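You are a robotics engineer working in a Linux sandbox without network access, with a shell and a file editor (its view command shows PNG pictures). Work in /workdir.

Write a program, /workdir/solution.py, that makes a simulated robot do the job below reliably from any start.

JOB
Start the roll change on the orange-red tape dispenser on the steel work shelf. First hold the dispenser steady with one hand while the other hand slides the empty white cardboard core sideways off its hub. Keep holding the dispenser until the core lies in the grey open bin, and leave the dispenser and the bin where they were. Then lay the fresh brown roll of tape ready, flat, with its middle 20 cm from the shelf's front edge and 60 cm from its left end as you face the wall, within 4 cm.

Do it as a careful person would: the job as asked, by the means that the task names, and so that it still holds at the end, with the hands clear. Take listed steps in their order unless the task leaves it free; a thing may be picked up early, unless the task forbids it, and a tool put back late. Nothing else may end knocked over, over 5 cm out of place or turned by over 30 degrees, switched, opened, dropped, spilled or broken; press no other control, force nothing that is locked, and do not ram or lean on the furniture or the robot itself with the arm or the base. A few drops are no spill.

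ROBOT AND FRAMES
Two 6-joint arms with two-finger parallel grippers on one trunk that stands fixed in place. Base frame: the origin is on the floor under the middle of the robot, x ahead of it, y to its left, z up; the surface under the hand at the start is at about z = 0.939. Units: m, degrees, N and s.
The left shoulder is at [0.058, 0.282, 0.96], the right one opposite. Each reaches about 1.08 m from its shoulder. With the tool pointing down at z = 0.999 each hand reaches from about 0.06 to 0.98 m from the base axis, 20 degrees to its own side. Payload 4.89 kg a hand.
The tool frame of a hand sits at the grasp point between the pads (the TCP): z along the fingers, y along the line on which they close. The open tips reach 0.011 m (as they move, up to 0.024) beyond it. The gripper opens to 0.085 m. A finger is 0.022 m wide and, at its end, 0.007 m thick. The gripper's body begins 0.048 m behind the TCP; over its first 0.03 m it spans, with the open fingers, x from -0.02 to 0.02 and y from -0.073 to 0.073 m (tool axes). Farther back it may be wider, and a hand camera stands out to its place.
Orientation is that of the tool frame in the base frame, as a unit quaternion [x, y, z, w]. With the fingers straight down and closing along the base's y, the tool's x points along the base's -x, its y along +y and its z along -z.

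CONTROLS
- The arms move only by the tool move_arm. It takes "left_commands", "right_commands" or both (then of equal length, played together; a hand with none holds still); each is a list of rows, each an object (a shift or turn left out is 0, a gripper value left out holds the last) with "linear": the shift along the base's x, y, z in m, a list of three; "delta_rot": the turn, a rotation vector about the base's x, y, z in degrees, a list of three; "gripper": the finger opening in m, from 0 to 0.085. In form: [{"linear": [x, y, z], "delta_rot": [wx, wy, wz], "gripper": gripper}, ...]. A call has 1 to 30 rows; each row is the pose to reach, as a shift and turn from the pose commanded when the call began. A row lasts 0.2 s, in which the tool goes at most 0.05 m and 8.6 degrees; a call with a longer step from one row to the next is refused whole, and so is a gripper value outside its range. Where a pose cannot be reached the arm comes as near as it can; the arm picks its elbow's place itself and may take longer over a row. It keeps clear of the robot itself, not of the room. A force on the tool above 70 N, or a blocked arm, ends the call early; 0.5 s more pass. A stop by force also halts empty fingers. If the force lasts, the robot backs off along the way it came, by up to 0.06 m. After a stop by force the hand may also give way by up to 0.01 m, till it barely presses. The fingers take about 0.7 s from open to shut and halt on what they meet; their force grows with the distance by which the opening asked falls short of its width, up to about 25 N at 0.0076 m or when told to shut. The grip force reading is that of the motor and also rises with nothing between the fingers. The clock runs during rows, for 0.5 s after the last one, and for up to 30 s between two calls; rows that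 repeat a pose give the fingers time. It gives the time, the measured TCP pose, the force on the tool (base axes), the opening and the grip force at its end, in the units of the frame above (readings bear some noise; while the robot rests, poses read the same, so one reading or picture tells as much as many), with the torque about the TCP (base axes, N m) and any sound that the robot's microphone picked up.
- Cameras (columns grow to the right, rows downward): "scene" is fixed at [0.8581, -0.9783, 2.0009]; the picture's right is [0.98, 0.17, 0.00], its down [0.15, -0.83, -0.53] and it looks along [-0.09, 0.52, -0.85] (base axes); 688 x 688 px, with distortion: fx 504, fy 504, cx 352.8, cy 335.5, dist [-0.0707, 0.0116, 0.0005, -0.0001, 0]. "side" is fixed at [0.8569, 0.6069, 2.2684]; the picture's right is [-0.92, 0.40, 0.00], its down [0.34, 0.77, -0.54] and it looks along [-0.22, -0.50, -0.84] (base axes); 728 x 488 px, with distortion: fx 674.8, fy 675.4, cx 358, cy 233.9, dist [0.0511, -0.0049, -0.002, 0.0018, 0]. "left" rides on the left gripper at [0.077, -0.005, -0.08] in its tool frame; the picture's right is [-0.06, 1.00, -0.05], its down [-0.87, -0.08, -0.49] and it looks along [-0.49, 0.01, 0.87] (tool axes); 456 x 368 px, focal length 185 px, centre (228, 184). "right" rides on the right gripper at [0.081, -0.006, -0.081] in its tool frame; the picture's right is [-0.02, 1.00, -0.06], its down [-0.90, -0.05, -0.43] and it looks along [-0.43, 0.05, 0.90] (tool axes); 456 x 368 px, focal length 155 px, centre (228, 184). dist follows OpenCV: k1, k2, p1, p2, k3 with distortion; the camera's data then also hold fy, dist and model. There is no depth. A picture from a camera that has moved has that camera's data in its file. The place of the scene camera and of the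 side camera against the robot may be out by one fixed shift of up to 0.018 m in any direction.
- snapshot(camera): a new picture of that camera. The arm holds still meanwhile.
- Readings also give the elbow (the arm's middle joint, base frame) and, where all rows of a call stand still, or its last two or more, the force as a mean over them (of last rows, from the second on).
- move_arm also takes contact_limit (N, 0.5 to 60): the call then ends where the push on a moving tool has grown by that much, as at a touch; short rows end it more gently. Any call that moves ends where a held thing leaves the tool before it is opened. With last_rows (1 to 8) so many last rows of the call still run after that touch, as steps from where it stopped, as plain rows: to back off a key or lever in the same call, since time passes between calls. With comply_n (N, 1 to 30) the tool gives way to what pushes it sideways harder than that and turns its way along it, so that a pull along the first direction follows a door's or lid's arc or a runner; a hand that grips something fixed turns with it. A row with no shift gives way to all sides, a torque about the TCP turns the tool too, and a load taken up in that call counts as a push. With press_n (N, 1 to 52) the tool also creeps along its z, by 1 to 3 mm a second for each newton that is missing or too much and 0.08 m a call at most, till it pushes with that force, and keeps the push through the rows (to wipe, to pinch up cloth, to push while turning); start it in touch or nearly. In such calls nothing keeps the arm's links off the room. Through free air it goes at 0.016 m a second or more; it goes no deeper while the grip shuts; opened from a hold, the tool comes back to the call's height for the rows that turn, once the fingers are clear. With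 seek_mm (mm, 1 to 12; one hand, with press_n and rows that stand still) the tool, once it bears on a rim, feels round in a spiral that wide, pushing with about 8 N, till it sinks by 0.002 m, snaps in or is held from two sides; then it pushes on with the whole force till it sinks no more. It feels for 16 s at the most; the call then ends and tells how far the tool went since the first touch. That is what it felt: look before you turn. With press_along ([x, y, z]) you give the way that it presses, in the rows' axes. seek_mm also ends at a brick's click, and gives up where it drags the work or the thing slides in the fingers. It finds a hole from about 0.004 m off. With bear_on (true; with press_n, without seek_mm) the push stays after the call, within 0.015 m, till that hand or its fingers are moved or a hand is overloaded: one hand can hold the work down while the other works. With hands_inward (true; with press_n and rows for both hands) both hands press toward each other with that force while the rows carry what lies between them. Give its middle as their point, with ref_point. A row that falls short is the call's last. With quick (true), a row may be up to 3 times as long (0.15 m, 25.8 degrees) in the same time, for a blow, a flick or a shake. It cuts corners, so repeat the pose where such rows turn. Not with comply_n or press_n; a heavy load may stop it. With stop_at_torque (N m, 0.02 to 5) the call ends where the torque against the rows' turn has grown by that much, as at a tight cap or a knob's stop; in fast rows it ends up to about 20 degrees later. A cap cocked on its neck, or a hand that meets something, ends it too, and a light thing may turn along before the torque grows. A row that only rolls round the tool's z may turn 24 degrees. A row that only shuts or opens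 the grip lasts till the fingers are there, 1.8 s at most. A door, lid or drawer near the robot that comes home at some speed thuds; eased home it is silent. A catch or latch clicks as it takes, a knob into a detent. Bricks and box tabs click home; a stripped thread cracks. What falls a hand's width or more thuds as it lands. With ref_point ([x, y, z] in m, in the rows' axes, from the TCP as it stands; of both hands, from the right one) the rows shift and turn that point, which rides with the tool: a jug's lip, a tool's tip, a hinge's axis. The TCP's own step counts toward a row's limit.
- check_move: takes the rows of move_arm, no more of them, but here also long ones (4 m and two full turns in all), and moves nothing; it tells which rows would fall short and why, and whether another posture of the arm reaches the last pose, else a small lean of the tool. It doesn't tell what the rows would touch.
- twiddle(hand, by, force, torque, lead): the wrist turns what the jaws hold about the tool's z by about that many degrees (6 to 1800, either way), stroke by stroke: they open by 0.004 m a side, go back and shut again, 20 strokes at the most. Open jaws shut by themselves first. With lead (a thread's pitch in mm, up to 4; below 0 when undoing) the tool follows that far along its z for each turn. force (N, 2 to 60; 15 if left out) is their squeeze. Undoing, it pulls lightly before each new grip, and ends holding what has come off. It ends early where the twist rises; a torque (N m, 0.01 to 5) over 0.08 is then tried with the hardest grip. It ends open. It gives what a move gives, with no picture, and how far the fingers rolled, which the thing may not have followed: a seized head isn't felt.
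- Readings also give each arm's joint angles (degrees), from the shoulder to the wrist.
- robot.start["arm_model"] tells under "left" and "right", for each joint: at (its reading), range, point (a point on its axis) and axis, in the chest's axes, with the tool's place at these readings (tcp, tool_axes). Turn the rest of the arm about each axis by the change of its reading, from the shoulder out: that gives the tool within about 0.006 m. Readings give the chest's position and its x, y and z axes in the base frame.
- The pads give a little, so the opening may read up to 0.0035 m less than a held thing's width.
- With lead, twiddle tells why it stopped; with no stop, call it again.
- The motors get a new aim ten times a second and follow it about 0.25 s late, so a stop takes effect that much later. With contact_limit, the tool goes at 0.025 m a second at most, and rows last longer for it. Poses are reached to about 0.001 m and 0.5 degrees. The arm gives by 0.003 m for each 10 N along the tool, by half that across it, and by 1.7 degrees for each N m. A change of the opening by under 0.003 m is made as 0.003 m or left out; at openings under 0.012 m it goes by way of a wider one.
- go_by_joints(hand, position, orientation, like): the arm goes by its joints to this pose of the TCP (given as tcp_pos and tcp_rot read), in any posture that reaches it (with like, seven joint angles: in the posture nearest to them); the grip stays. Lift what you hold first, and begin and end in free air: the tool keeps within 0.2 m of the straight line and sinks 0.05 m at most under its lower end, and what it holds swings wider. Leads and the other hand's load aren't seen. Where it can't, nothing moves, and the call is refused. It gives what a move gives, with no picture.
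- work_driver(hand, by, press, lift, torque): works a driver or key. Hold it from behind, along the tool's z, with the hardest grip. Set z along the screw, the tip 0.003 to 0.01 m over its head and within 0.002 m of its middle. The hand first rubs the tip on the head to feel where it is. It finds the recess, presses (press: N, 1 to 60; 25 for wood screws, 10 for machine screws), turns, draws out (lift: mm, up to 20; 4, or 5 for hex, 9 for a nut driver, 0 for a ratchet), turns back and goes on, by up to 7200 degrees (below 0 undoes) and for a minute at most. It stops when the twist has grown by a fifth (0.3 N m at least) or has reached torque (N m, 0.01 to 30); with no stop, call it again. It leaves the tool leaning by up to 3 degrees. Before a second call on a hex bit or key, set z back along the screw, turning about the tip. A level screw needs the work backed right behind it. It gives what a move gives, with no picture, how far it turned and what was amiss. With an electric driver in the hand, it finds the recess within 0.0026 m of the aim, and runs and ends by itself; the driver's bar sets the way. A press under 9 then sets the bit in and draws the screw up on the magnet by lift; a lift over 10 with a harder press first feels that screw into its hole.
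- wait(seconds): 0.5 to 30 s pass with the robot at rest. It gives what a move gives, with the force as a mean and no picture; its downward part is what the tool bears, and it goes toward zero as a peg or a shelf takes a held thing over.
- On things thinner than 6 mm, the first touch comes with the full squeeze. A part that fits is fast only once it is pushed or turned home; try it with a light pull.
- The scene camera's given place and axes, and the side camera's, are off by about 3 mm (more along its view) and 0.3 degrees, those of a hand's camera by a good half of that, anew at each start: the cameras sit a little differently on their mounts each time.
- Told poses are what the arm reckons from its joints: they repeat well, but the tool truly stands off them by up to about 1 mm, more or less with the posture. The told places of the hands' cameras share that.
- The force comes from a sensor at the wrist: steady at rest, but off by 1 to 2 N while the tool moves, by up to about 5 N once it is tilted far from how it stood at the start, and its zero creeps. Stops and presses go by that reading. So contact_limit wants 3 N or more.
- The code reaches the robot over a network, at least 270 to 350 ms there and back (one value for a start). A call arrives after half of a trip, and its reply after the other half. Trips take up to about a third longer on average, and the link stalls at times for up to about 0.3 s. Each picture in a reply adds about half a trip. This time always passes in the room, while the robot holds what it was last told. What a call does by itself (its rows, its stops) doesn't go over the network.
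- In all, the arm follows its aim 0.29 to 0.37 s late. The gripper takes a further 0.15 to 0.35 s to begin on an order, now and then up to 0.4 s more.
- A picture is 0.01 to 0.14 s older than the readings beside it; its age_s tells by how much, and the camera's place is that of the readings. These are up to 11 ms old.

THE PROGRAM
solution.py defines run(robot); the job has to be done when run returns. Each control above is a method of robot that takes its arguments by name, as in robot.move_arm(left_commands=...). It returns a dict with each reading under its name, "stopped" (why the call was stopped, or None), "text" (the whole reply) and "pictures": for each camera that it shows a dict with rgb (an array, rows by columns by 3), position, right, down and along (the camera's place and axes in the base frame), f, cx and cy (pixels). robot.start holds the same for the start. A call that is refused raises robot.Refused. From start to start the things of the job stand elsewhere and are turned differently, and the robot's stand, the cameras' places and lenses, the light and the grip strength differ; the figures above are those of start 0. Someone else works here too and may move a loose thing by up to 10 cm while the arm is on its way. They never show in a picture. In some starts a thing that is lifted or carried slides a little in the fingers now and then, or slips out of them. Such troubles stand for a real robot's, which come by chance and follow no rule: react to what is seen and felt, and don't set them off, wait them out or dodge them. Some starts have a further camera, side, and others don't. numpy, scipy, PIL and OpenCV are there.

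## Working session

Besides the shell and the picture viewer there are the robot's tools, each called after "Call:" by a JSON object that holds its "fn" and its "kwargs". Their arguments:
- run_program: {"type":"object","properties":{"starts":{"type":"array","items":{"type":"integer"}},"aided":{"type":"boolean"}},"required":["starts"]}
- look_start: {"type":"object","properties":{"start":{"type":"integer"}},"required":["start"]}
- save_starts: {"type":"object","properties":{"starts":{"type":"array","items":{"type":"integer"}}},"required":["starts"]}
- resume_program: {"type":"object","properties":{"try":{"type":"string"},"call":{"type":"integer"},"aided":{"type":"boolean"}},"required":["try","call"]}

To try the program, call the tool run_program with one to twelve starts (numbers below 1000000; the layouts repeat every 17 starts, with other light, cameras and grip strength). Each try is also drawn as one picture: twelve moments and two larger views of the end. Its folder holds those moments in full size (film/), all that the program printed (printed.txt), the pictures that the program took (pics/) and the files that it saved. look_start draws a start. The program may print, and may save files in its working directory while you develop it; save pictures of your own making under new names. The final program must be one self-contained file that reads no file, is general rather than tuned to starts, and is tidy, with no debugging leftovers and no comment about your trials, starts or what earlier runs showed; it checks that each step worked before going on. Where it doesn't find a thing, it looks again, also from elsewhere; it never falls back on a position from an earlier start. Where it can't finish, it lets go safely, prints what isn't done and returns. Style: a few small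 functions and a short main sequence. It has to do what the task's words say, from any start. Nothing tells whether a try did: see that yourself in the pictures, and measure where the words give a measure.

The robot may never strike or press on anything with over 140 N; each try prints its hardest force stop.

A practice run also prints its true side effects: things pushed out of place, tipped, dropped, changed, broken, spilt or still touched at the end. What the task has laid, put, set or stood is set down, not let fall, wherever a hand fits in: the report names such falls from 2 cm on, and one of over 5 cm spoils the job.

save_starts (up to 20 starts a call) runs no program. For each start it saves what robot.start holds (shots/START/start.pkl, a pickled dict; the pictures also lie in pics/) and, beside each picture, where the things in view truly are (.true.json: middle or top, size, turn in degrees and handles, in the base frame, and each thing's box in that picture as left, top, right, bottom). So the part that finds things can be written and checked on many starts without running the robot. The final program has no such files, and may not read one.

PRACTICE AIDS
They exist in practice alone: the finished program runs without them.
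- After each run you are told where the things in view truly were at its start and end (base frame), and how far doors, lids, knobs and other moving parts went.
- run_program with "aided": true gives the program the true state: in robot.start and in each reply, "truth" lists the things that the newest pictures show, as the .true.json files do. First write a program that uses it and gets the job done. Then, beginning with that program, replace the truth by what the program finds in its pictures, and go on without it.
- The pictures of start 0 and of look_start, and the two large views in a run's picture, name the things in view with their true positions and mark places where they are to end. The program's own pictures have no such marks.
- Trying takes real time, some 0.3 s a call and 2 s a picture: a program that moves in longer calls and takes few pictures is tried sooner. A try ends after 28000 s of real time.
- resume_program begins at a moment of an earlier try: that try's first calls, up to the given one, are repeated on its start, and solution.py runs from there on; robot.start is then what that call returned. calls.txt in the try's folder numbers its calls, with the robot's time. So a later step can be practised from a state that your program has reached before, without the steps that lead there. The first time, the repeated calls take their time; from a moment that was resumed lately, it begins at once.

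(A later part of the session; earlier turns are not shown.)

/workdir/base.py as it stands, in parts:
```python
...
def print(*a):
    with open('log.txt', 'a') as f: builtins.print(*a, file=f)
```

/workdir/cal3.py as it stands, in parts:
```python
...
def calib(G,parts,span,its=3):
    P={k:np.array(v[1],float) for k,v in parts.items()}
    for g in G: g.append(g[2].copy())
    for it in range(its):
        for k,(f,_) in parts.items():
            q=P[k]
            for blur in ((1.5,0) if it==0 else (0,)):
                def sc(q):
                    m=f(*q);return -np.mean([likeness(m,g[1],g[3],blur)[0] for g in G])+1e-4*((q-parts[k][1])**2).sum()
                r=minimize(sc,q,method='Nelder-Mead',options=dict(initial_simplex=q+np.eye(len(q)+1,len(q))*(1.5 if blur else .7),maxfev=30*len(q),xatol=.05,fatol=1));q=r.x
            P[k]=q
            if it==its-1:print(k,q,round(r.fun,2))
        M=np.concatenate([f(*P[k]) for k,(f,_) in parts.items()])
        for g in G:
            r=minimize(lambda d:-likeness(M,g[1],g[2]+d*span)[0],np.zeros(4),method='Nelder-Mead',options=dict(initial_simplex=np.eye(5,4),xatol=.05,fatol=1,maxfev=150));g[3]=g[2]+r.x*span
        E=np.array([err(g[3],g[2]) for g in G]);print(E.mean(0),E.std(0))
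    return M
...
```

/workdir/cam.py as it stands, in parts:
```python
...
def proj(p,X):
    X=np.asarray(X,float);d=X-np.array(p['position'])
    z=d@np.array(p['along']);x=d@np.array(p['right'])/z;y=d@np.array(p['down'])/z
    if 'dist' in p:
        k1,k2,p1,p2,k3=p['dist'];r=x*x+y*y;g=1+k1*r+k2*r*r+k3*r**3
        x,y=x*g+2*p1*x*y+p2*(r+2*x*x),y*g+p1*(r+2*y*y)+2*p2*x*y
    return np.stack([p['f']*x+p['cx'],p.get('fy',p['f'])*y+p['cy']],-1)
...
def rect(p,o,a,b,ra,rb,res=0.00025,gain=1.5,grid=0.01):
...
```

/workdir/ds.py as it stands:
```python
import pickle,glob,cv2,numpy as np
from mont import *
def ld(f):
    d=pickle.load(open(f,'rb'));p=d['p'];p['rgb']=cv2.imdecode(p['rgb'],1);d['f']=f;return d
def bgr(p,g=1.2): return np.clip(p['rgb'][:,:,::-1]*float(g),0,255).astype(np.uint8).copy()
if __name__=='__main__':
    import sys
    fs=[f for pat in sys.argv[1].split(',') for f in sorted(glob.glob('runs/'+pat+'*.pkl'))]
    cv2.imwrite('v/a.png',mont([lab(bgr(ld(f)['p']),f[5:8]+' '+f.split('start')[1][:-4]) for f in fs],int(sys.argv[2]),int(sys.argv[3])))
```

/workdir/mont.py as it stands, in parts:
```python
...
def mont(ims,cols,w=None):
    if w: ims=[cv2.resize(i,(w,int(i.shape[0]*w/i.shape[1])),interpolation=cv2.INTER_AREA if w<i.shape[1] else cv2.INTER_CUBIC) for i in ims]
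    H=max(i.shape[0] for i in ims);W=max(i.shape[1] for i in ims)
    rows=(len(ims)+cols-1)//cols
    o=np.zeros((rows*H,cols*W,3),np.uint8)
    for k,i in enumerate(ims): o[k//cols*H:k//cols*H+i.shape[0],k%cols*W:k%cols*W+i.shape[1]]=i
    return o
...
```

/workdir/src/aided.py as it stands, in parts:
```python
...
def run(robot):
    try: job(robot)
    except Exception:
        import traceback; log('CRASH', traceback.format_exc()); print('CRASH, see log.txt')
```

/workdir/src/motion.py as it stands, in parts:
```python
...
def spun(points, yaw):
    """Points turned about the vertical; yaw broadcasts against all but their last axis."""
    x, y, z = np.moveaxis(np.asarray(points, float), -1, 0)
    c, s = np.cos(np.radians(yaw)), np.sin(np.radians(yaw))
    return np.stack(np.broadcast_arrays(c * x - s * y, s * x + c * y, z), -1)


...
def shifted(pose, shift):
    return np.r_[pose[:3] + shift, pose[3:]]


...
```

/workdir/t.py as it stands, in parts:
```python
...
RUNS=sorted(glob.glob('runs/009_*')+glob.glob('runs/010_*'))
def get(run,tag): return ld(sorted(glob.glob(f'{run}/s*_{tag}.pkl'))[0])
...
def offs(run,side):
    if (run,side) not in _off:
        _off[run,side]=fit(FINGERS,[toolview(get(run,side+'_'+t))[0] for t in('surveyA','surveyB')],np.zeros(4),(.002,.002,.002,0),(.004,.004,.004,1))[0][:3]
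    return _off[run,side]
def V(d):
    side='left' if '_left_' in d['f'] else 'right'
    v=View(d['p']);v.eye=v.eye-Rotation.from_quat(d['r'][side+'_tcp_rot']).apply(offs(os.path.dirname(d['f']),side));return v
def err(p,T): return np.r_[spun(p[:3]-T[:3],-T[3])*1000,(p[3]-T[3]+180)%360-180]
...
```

View /workdir/v/a.png

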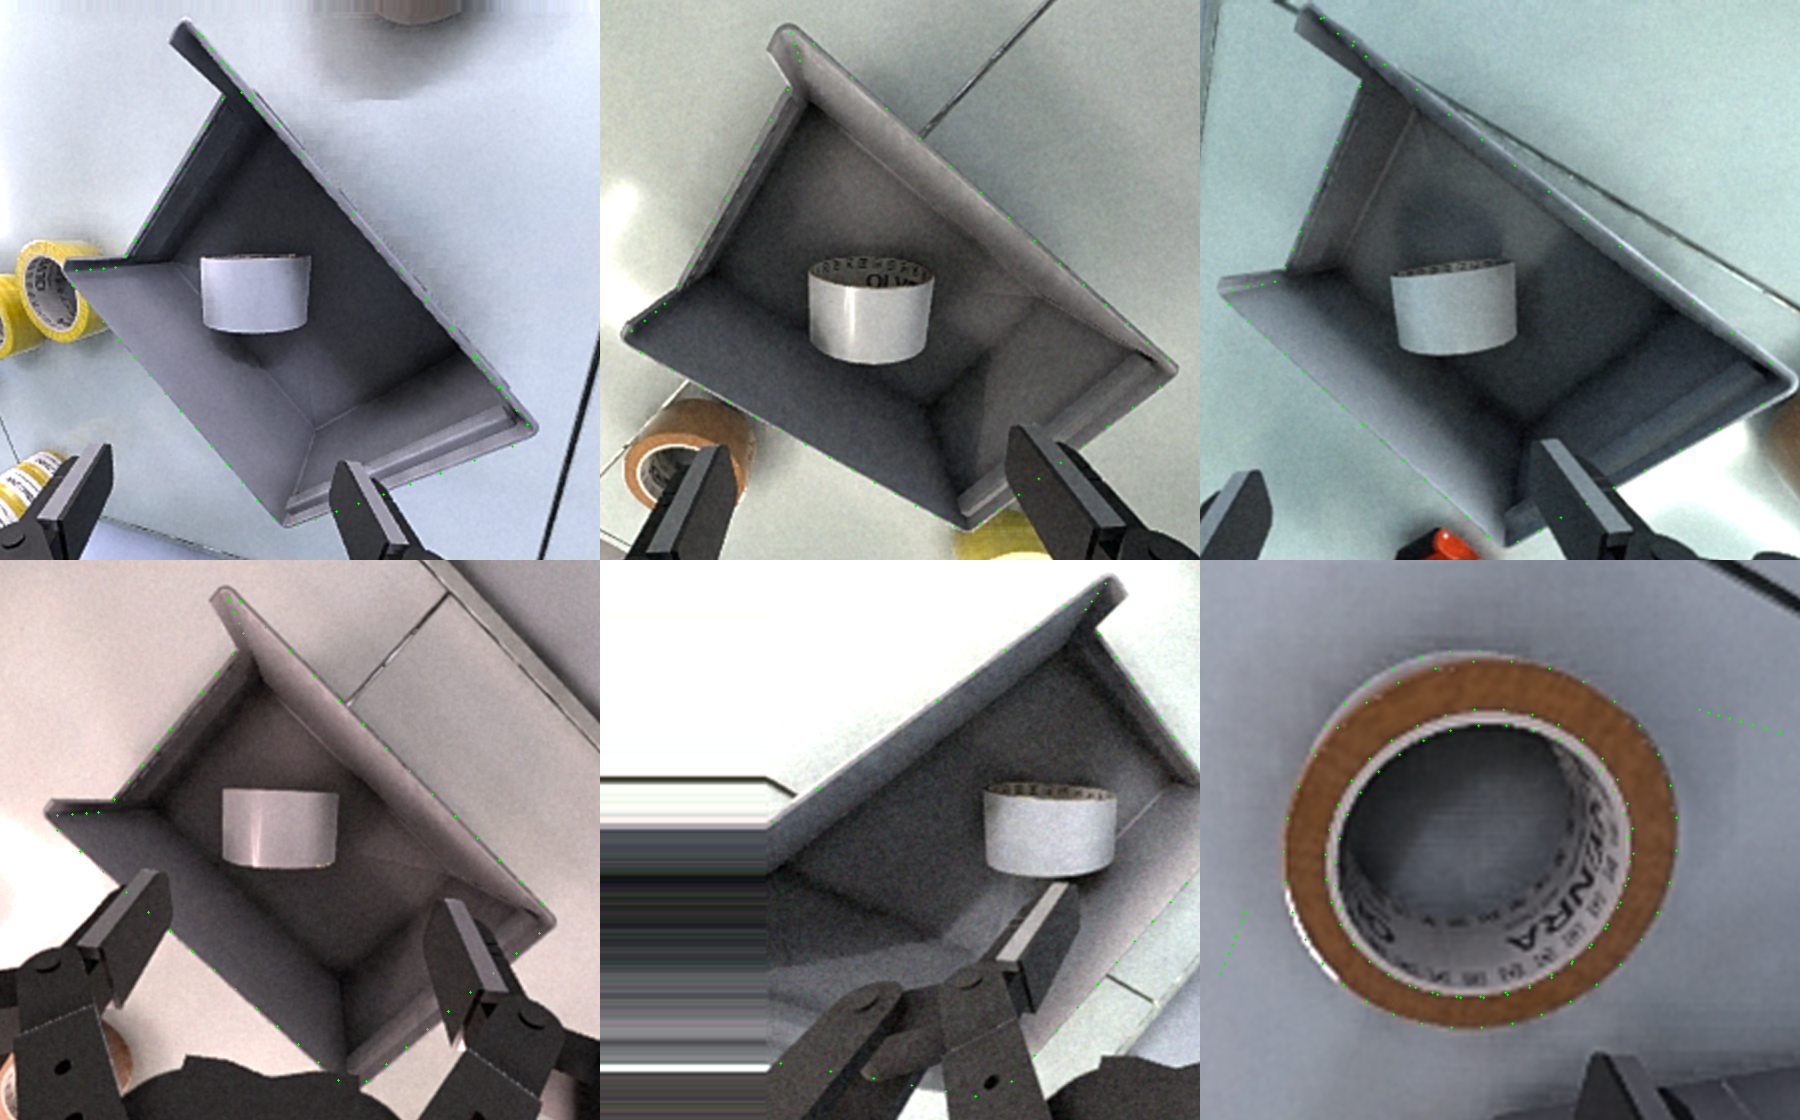

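```bash
cd /workdir && cp src/see.py src/see_old.py && cat > src/see.py <<'EOF'


# ---------------------------------------------------------------- outlines, drawn in mm
# An outline is an array of samples: a point, the edge's direction there, the side from which
# it can be seen, and a radius where it stands for the silhouette of a cylinder round the point.

def line(*corners, facing=(0, 0, 0), radius=0, every=6):
    samples = []
    for a, b in itertools.pairwise(np.array(corners, float)):
        for point in np.linspace(a, b, 2 * int(norm(b - a) / every) + 3)[1::2]:
            samples.append([*point * MM, *(b - a) / norm(b - a), *facing, radius * MM])
    return np.array(samples)


def circle(middle, axis, radius, whole=False):
    """A circle round the y or z axis; unless whole, its far half is hidden."""
    out = Rotation.from_rotvec(np.outer(range(0, 360, 10), axis), degrees=True).apply([1, 0, 0])
    return np.c_[(middle + radius * out) * MM, np.cross(axis, out), out * (not whole), np.zeros(36)]


def tube(a, b, radius):
    axis = np.subtract(b, a) / norm(np.subtract(b, a))
    return np.r_[circle(a, axis, radius), circle(b, axis, radius, whole=axis[2] > 0),
                 line(a, b, radius=radius), line(a, b, radius=-radius)]


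def mirrored(outline, signs):
    return np.r_[outline, outline * [*signs * 3, 1]]


FINGERS = mirrored(np.r_[
    line((12.2, 49, -27.3), (12.2, 43.5, -27.3), (12.2, 43.5, 6), every=3),
    line((9, 42.5, 10), (-9.7, 42.5, 10), (-9.7, 42.5, -27), every=3)], [1, -1, 1])
DISPENSER = np.r_[
    tube((-45.6, 19.7, 44.4), (-45.6, -28, 44.4), 40.8),                             # core
    circle((-46.1, 34.6, 47.4), (0, 1, 0), 38.9),                                    # hub's flange
    line((-12, 34.2, 73.2), (60, 34.2, 50.4)),                                       # hub's arm
    line((69, 28, 37.2), (69, -18, 37.2), (82.9, -18, 41.2), (82.9, 28, 41.2)),      # crossbar
    line((64, -42.1, 34.6), (84, -42.1, 34.6)), line((66, 43.8, 39.7), (84, 43.8, 39.7)),
    line((-88, -39.5, 9), (-45, -39.5, 10), (-15, -39.5, 13), (20, -39.5, 18), (56, -39.5, 28)),
    line((-88, 39.5, 1), (56, 39.5, 1), facing=(0, 1, 0)),
    line((-88.5, -38, 8.5), (-88.5, 38, 8.5), facing=(-1, 0, 0)),
    line((63.9, -33, 4.5), (63.9, 26, 4.5))]
CORE_ON_EDGE = tube((0, 24, 41), (0, -24, 41), 40.8)
CORE_FLAT = tube((0, 0, 0), (0, 0, 48), 40.8)
ROLL = np.r_[circle((0, 0, 0), (0, 0, 1), 52.4), circle((0, 0, 47.6), (0, 0, 1), 52.4, whole=True),
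             circle((0, 0, 47.6), (0, 0, 1), 41.2, whole=True)]
BIN = mirrored(np.r_[
    line((0, 115.5, 125), (73.5, 115.5, 125), (73.5, -115, 125), (72.5, -114.3, 69.5),
         (0, -114.3, 69.5), every=16),
    line((72, -114, 69), (71, -113, 1), (71, 113, 1), (73, 115.5, 125), facing=(1, 0, 0), every=16),
    line((0, 113.5, 1), (70, 113.5, 1), facing=(0, 1, 0), every=16),
    line((0, -113.5, 1), (70, -113.5, 1), facing=(0, -1, 0), every=16)], [-1, 1, 1])
FRONT_EDGE = np.r_[line((0, -300, 0), (0, 300, 0), every=15),
                   line((12, -300, 0), (12, 300, 0), every=30)]
LEFT_END = line((30, 0, 0), (480, 0, 0), every=10)


# ---------------------------------------------------------------- finding outlines in pictures

class View:
    """A picture with its edges: complex numbers, up to 1 long, at twice the edge's angle."""

    def __init__(self, picture):
        self.eye = np.array(picture["position"], float)
        self.axes = np.array([picture[name] for name in ("right", "down", "along")], float)
        self.focal, self.centre = picture["f"], complex(picture["cx"] - 0.5, picture["cy"] - 0.5)
        rgb = cv2.GaussianBlur(np.float32(picture["rgb"]), (0, 0), 0.8)
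        self.colours = rgb / np.median(rgb, (0, 1)).clip(1)
        down, right = np.gradient(np.sqrt(rgb + 20), axis=(0, 1))
        edges = ((down - 1j * right) ** 2).sum(-1)
        grain = 10 * np.median(abs(edges)) + 0.005
        self.edges = edges / (maximum_filter(abs(edges), 5) + grain)

    def reddish_spots(self, height):
        """Poses on the shelf at which something red or brown stands."""
        red, others = self.colours[..., 0], self.colours[..., 1:].max(-1)
        mask = cv2.morphologyEx(np.uint8(red > 1.25 * others + 0.05), cv2.MORPH_CLOSE, np.ones((7, 7)))
        stats, middles = (found[1:] for found in cv2.connectedComponentsWithStats(mask)[2:])
        spots = (middles[stats[:, cv2.CC_STAT_AREA] > 200] @ [1, 1j] - self.centre) / self.focal
        rays = np.c_[spots.real, spots.imag, np.ones(len(spots))] @ self.axes
        return [np.r_[self.eye[:2] + ray[:2] * (height + 0.03 - self.eye[2]) / ray[2], height, 0]
                for ray in rays if ray[2] < -0.3]

    def colourless(self):
        """This view without the edges of coloured things."""
        view = copy.copy(self)
        coloured = self.colours.max(-1) > 1.5 * self.colours.min(-1) + 0.1
        view.edges = self.edges * ~maximum_filter(coloured, 7)
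        return view

    def project(self, outline, poses):
        """For each pose and sample: its pixel, its edge as in self.edges, and if it is in sight."""
        points, ways, facing, radius = np.split(outline, [3, 6, 9], 1)
        rays = points - spun(self.eye - poses[:, :3], -poses[:, 3])[:, None]
        curved = radius[:, 0] != 0
        aside = np.cross(ways[curved], rays[:, curved]) / radius[curved]
        rays[:, curved] += aside * abs(radius[curved]) / abs(norm(aside, axis=-1, keepdims=True) ** 2 - 1) ** 0.5
        axes = spun(self.axes, -poses[:, 3:]).swapaxes(1, 2)
        (x, y, z), (dx, dy, dz) = np.moveaxis(rays @ axes, -1, 0), np.moveaxis(ways @ axes, -1, 0)
        spots = self.focal * (x + 1j * y) / z.clip(MM)
        headings = (dx * z - x * dz + 1j * (dy * z - y * dz)) ** 2
        framed = (abs(spots.real) < self.centre.real) & (abs(spots.imag) < self.centre.imag)
        return self.centre + spots, headings / (abs(headings) + 1e-12), framed & ((rays * facing).sum(-1) <= 0)


def scorer(outline, views, place, blur):
    """A function that gives, for poses near the place, the share of the outline seen as edges."""
    maps = [gaussian_filter(view.edges, blur * view.focal / norm(view.eye - place)) for view in views]

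    def likeness(poses):
        found = count = 0
        for view, edges in zip(views, maps):
            pixels, wanted, seen = view.project(outline, np.atleast_2d(poses))
            there = map_coordinates(edges, [pixels.imag, pixels.real], order=1)
            found, count = found + ((there * wanted.conj()).real * seen).sum(1), count + seen.sum(1)
        return found / np.maximum(count, 0.4 * len(outline) * len(views))
    return likeness


def fit(outline, views, guess, span, step):
    """The pose within about span of the guess that suits the pictures best, and its likeness."""
    steps = step * np.array([1, 1, 2, np.degrees(1) / norm(outline[:, :2], axis=1).mean()])
    blurs = 0.45 * step, 0.17 * step, 0
    scorers = [scorer(outline, views, guess[:3], blur) for blur in blurs]
    ticks = [np.arange(-n, n + 1) * size for n, size in zip(np.round(span / steps), steps)]
    grid = guess + np.stack(np.meshgrid(*ticks, indexing="ij"), -1)
    poses = grid.reshape(-1, 4)
    scores = np.concatenate([scorers[0](poses[i:i + 500]) for i in range(0, len(poses), 500)])
    peaks = np.flatnonzero(scores == maximum_filter(scores.reshape(grid.shape[:-1]), 3).ravel())
    moves, results = np.diag(steps)[np.array(span) > 0], []
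    simplex = np.eye(len(moves) + 1, len(moves), -1)
    for pose in [guess, *poses[peaks[np.argsort(-scores[peaks])[:8]]]]:
        for likeness, size in zip(scorers, (0.5, 0.25, 0.1)):
            best = minimize(lambda q: -likeness(pose + q @ moves)[0], simplex[0], method="Nelder-Mead",
                            options={"initial_simplex": size * simplex, "xatol": size / 10, "fatol": 1})
            pose = pose + best.x @ moves
        results.append(Find(-best.fun, pose, outline))
    return best_of(results)


def best_of(finds):
    return max(finds, key=lambda find: find.likeness, default=Find(0, None, None))
EOF
cat > src/head.py <<'EOF'
"""Take the empty core off the red tape dispenser, bin it, and lay the brown roll ready."""
import copy
import itertools
from collections import namedtuple

import cv2
import numpy as np
from numpy.linalg import norm
from scipy.ndimage import gaussian_filter, map_coordinates, maximum_filter
from scipy.optimize import differential_evolution, minimize
from scipy.spatial.transform import Rotation

MM = 0.001
OPEN = 0.085

Find = namedtuple("Find", "likeness pose outline")
EOF
sed -i 's/np.zeros(4),(.002,.002,.002,0),(.004,.004,.004,1))\[0\]\[:3\]/np.zeros(4),(.002,.002,.002,0),.005).pose[:3]/' t.py
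cat > t3.py <<'EOF'
from t import *
from multiprocessing import Pool
def one(run):
    L=[get(run,'left_'+t) for t in('surveyA','surveyB')];Lv=[V(d) for d in L]
    R=[get(run,'right_'+t) for t in('surveyA','surveyB')];Rv=[V(d) for d in R];T=R[-1]['T'];z=T['dispenser'][2]
    t=time.time();o=[]
    c=sorted([fit(DISPENSER,Lv,s,(.05,.04,.08,50),.012) for s in Lv[0].reddish_spots(.94)],key=lambda r:-r[0])
    o+=['D',err(c[0].pose,T['dispenser']).round(1),np.array([r[0] for r in c]),round(time.time()-t,1)];t=time.time()
    s,p,_=fit(BIN,Rv,np.r_[.85,-.18,z,0],(.24,.32,0,180),.016);t=time.time()-t
    e=copy.copy(Rv[0]),copy.copy(Rv[1])
    for v in e:
        px=v.project(BIN,p[None])[0][0];m=np.ones(v.edges.shape,np.uint8);cv2.fillConvexPoly(m,cv2.convexHull(np.int32(np.c_[px.real,px.imag])),0);v.edges=v.edges*cv2.erode(m,np.ones((9,9)))
    o+=['B',err(p,T['bin']).round(1),round(s,2),round(fit(BIN,e,np.r_[.85,-.18,z,0],(.24,.32,0,180),.016)[0],2),round(t,1)]
    s,p,_=fit(FRONT_EDGE,Lv,np.r_[.4,.15,z,0],(.2,0,0,15),.006)
    s2,q,_=fit(LEFT_END,Lv,shifted(p,spun([0,.45,0],p[3])),(0,.28,0,0),.005)
    p=shifted(p,spun(spun(q[:3]-p[:3],-p[3])*[0,1,0],p[3]))
    o+=['S',err(p,T['shelf']).round(0),round(s,2),round(s2,2)]
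    d=get(run,'right_roll');v=V(d)
    c=sorted([fit(ROLL,[v],s,(.04,.04,0,0),.005) for s in v.reddish_spots(z)],key=lambda r:-r[0])
    o+=['R',((c[0].pose-d['T']['roll'])[:2]*1000).round(1),np.array([r[0] for r in c])]
    return ' '.join(map(str,[run[-7:],*o]))
print(*Pool(2).map(one,RUNS),sep='\n')
EOF
time python t3.py
cat > t4.py <<'EOF'
from t import *
from multiprocessing import Pool
def one(run):
    o=[];rng=np.random.default_rng(len(run)+int(run.split('start')[1]))
    for tag,M,key in [('left_disp2',DISPENSER,'dispenser'),('left_held',DISPENSER,'dispenser'),('right_core',CORE_ON_EDGE,'core'),('right_gripped',CORE_ON_EDGE,'core'),('right_overbin',BIN,'bin'),('right_carried',ROLL,'roll')]:
        d=get(run,tag);v=V(d);T=d['T'][key].copy()
        if key=='core':T[2]-=.041;T[3]=d['T']['dispenser'][3]
        sp=(.06,.06,0,0 if key=='roll' else 20)
        s,p,_=fit(M,[v],T+rng.normal(size=4)*[.0015,.0015,0,.5],sp,.008);e=err(p,T)
        fa=0
        for k in range(4):
            a=k*90+T[3];G=shifted(T,spun([rng.uniform(.03,.1),0,0],a));s2,q,_=fit(M,[v],G,sp,.008)
            if norm((q-G)[:2])<.008: fa=max(fa,s2)
        o+=['|',e[[0,1,3]].round(1),round(s,2),round(fa,2) or '']
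    return ' '.join(map(str,[run[-7:],*o]))
print(*Pool(2).map(one,RUNS),sep='\n')
EOF
time python t4.py
```

```text
start17 D [-0.   0.2 -0.6  0.4] [0.6  0.16] 3.5 B [ 0.1 -1.1 -0.3  0.7] 0.41 0.15 2.8 S [-128. 1028.    0.   -0.] 0.56 0.52 R [-0.1 -0.2] [0.68 0.2 ]
_start6 D [ 0.9  1.2 -0.2  0.4] [0.54 0.2 ] 2.5 B [ 0.7  2.6 -0.3  0.3] 0.36 0.14 2.6 S [-139. 1027.    0.    1.] 0.6 0.32 R [-1.5 -0.5] [0.59 0.16]
_start7 D [-0.7 -0.2  0.6 -0.3] [0.49 0.15] 2.1 B [1.2 0.9 0.7 0.4] 0.5 0.1 2.8 S [-119. 1029.    0.   -1.] 0.51 0.47 R [ 1.  -0.7] [0.6  0.19]
_start8 D [-0.2  1.1 -3.2  0. ] [0.59 0.2 ] 2.3 B [-0.1 -0.  -0.3 -0.9] 0.46 0.15 3.0 S [-135. 1026.    0.    0.] 0.49 0.59 R [0.1 0.1] [0.65]
start10 D [ 0.   0.3 -0.5  0.7] [0.5  0.16] 2.0 B [-0.6  1.6  0.7  0.4] 0.49 0.15 2.6 S [-116. 1027.    0.    0.] 0.53 0.5 R [0.3 0.5] [0.61 0.22]
start11 D [-0.2  1.9 -0.2  0.2] [0.43 0.16] 2.1 B [ 0.1 -0.5  0.7 -0.2] 0.51 0.1 2.6 S [-131. 1029.    0.    0.] 0.43 0.45 R [0.7 0.1] [0.59 0.16]
start12 D [ 0.4 -0.6  0.7  0.4] [0.46 0.19] 2.4 B [-0.2 -0.6 -0.3  0.3] 0.5 0.13 2.7 S [-111. 1026.    0.   -0.] 0.44 0.42 R [ 1.5 -0.7] [0.61 0.15]
start13 D [-0.   0.1 -0.9 -0.3] [0.58 0.14] 2.0 B [-1.3 -1.  -0.3 -0. ] 0.39 0.12 2.4 S [-123. 1027.   -1.   -0.] 0.55 0.59 R [1.  1.5] [0.65]
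start14 D [-0.7 -0.7 -0.3 -0.3] [0.45 0.19] 1.8 B [-0.  -0.1 -0.3  0.3] 0.41 0.1 2.3 S [-123. 1030.    0.   -0.] 0.53 0.38 R [-0.1 -0.2] [0.6  0.18]
start15 D [-0.  -0.5 -0.9  0.1] [0.5  0.15] 1.8 B [ 0.9 -0.9 -0.3 -0.2] 0.46 0.16 2.4 S [-138. 1024.    0.    0.] 0.49 0.4 R [-0.6  0.9] [0.63 0.23]
start16 D [-0.4  1.6 -0.   0.5] [0.45 0.19] 1.7 B [-0.2 -0.6  0.7 -0.7] 0.48 0.15 2.4 S [-123. 1031.    0.   -0.] 0.57 0.27 R [-0.1  2.2] [0.52 0.16]
start18 D [-1.3  0.7 -0.2  0.1] [0.54 0.17] 1.8 B [-1.2 -2.  -0.3  0.5] 0.37 0.21 2.4 S [-113. 1030.    0.   -0.] 0.45 0.45 R [-1.4  1.1] [0.59 0.15]
start19 D [-1.   0.5 -0.1  0.4] [0.47 0.14] 2.0 B [-0.4  1.8 -0.3 -0.4] 0.41 0.15 2.3 S [-138. 1028.    0.    0.] 0.54 0.38 R [-0.4  0.2] [0.63 0.16]
start20 D [ 0.1  1.1 -3.8  0.7] [0.61 0.1 ] 1.9 B [ 1.   0.2 -0.3  0.4] 0.51 0.11 2.7 S [-124. 1027.   -1.   -0.] 0.58 0.56 R [ 0. -0.] [0.68]
start21 D [ 0.2  0.3  0.5 -0.1] [0.45 0.13] 1.8 B [-0.7 -0.5  0.7 -0.1] 0.54 0.11 2.4 S [-137. 1025.    0.    0.] 0.54 0.57 R [-0.2  0.5] [0.68 0.19]
_start9 D [-0.1  0.7 -0.3  0.2] [0.44 0.14] 2.2 B [-1.1  2.4  0.7 -0.7] 0.28 0.13 2.7 S [-132. 1028.    0.    0.] 0.51 0.5 R [-1.  2.] [0.61 0.16]
start17 | [-0.3 -0.7  0.2] 0.6  | [-0.5 -1.3  0.7] 0.43  | [0.1 0.3 1.1] 0.64  | [ 0.4  0.  -0.3] 0.59  | [52.1 -1.3  0.4] 0.24  | [-0.4  0.3  0.3] 0.41 
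_start6 | [ 0.8  0.8 -0. ] 0.63  | [0.  0.3 0.8] 0.46  | [-0.6  0.8  1.2] 0.64  | [ 0.1 -0.1  0.1] 0.55  | [0.7 0.2 0.2] 0.48  | [-0.6  1.8  0.4] 0.4 
_start7 | [ 0.  -0.8 -0.4] 0.62  | [-0.4 -0.7  0.1] 0.48  | [-0.1 -0.1  0.3] 0.71  | [ 0.   0.2 -0.6] 0.62 0.34 | [0.8 1.3 0.2] 0.31  | [0.3 1.2 0.6] 0.39 0.11
_start8 | [-0.1  0.   0.5] 0.51  | [-1.  -0.4  0.6] 0.32  | [ 0.8  0.9 -0.1] 0.57  | [-0.1  0.7 -0.1] 0.65  | [-0.4 -0.7 -0.6] 0.33  | [-72.5   5.7   0. ] 0.13 
start10 | [-0.5 -0.6  0.6] 0.58  | [-0.5 -0.2  0.8] 0.43  | [0.2 0.4 0.4] 0.68  | [ 0.5 -0.2  0.8] 0.47  | [1.4 0.9 0.5] 0.51  | [-0.2 -0.5  0.1] 0.33 
start11 | [ 0.2  0.8 -0. ] 0.6  | [-0.   0.9  0. ] 0.46  | [-0.2 -0.7  0.4] 0.69  | [ 0.7  0.  -0.2] 0.59  | [-0.5  1.7  0.1] 0.37  | [ 0.3  0.2 -0.1] 0.35 
start12 | [-0.  -0.4  0.5] 0.62  | [-0.5 -0.1  0.6] 0.42 0.18 | [ 0.2 -0.6  1.2] 0.63  | [ 0.1 -0.3 -0. ] 0.66  | [-0.6  0.1  0.7] 0.42  | [-0.3  0.5  0.4] 0.32 
start13 | [ 0.   0.3 -0.1] 0.58  | [ 0.1 -0.2 -0.1] 0.41  | [ 0.7 -0.  -0.3] 0.59  | [ 0.7  0.4 -0.7] 0.62  | [-1.3  0.5  0.2] 0.41 0.17 | [1.  0.5 0.6] 0.33 
start14 | [-0.  -0.5 -0.1] 0.6  | [ 0.1 -0.1 -0. ] 0.46  | [1.1 0.3 0.3] 0.57  | [ 0.3 -0.2 -0.1] 0.53  | [-0.9  0.7  0.3] 0.37  | [-0.5  0.   0.2] 0.34 
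start15 | [ 0.  -0.4 -0. ] 0.6  | [ 0.1 -0.9  0. ] 0.48  | [-0.1  0.7  0.3] 0.61  | [ 0.1  0.6 -0.3] 0.62 0.27 | [ 0.5 -1.3  0.6] 0.44  | [ 0.7  0.8 -0.2] 0.36 
start16 | [-0.6  0.7  0.4] 0.59  | [0.3 0.2 0.3] 0.48  | [ 1.1  0.  -0.1] 0.63  | [-0.3 -0.4 -0.7] 0.49  | [ 0.7  0.3 -0.7] 0.45  | [0.2 1.3 0.5] 0.4 
start18 | [-0.8 -0.3  0.1] 0.58  | [-0.1 -0.1  0.5] 0.42  | [0.  1.7 0.2] 0.66  | [-0.2  0.4 -0.3] 0.49  | [-0.   2.2  0.5] 0.38  | [-0.8 -1.4  0.1] 0.3 
start19 | [-0.4 -0.1 -0. ] 0.57  | [-0.4 -0.3  0. ] 0.45  | [ 0.3  0.9 -0.1] 0.57 0.25 | [ 0.4 -0.4 -0.3] 0.66  | [ 1.5  0.8 -0.6] 0.36  | [ 0.6 -0.   0.5] 0.38 
start20 | [-0.3 -0.5  0.7] 0.63 0.09 | [-0.5 -0.6  0.5] 0.46 0.2 | [-0.1  0.3  0.5] 0.65  | [-0.   0.6  0.2] 0.57  | [1.9 0.4 0.1] 0.2  | [-0.3  0.5  0.4] 0.37 
start21 | [-0.   0.9  0.1] 0.61 0.22 | [-0.1  1.1 -0.1] 0.38  | [-0.1  0.8  0.4] 0.7  | [-0.2  0.6 -0. ] 0.49 0.33 | [-0.5  0.5 -0.2] 0.46  | [-0.1  0.1 -0.8] 0.36 
_start9 | [ 0.1 -0.1 -0. ] 0.62  | [-0.3  0.3  0.3] 0.42  | [0.8 0.5 0.3] 0.67  | [ 1.4  0.5 -0.2] 0.37  | [0.4 2.2 0.1] 0.31  | [-0.8  0.7 -0.7] 0.36 
real	1m7.682s
user	1m55.536s
sys	0m10.860s

real	1m2.648s
user	1m58.878s
sys	0m2.708s
```

```bash
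cd /workdir && cat > t5.py <<'EOF'
from t import *
from cam import rect
ims=[];prof=[]
for run in RUNS:
    for tag in('surveyA','surveyB'):
        d=get(run,'left_'+tag);v=V(d);S=d['T']['shelf'].copy();S[2]=d['T']['dispenser'][2]
        Lv=[V(get(run,'left_'+t)) for t in('surveyA','surveyB')]
        if tag=='surveyA': yaw=fit(FRONT_EDGE,Lv,np.r_[.4,.15,S[2],0],(.2,0,0,15),.006).pose[3]
        p=dict(d['p']);p['position']=v.eye
        im=rect(p,S[:3],spun([1,0,0],yaw),spun([0,1,0],yaw),(-.165,-.085),(.6,.68),res=.0004,gain=1.1,grid=.02);ims.append(lab(im,'      '+run.split('start')[1]))
cv2.imwrite('v/a.png',mont(ims,8))
EOF
python t5.py
```

```text
(no output)
```

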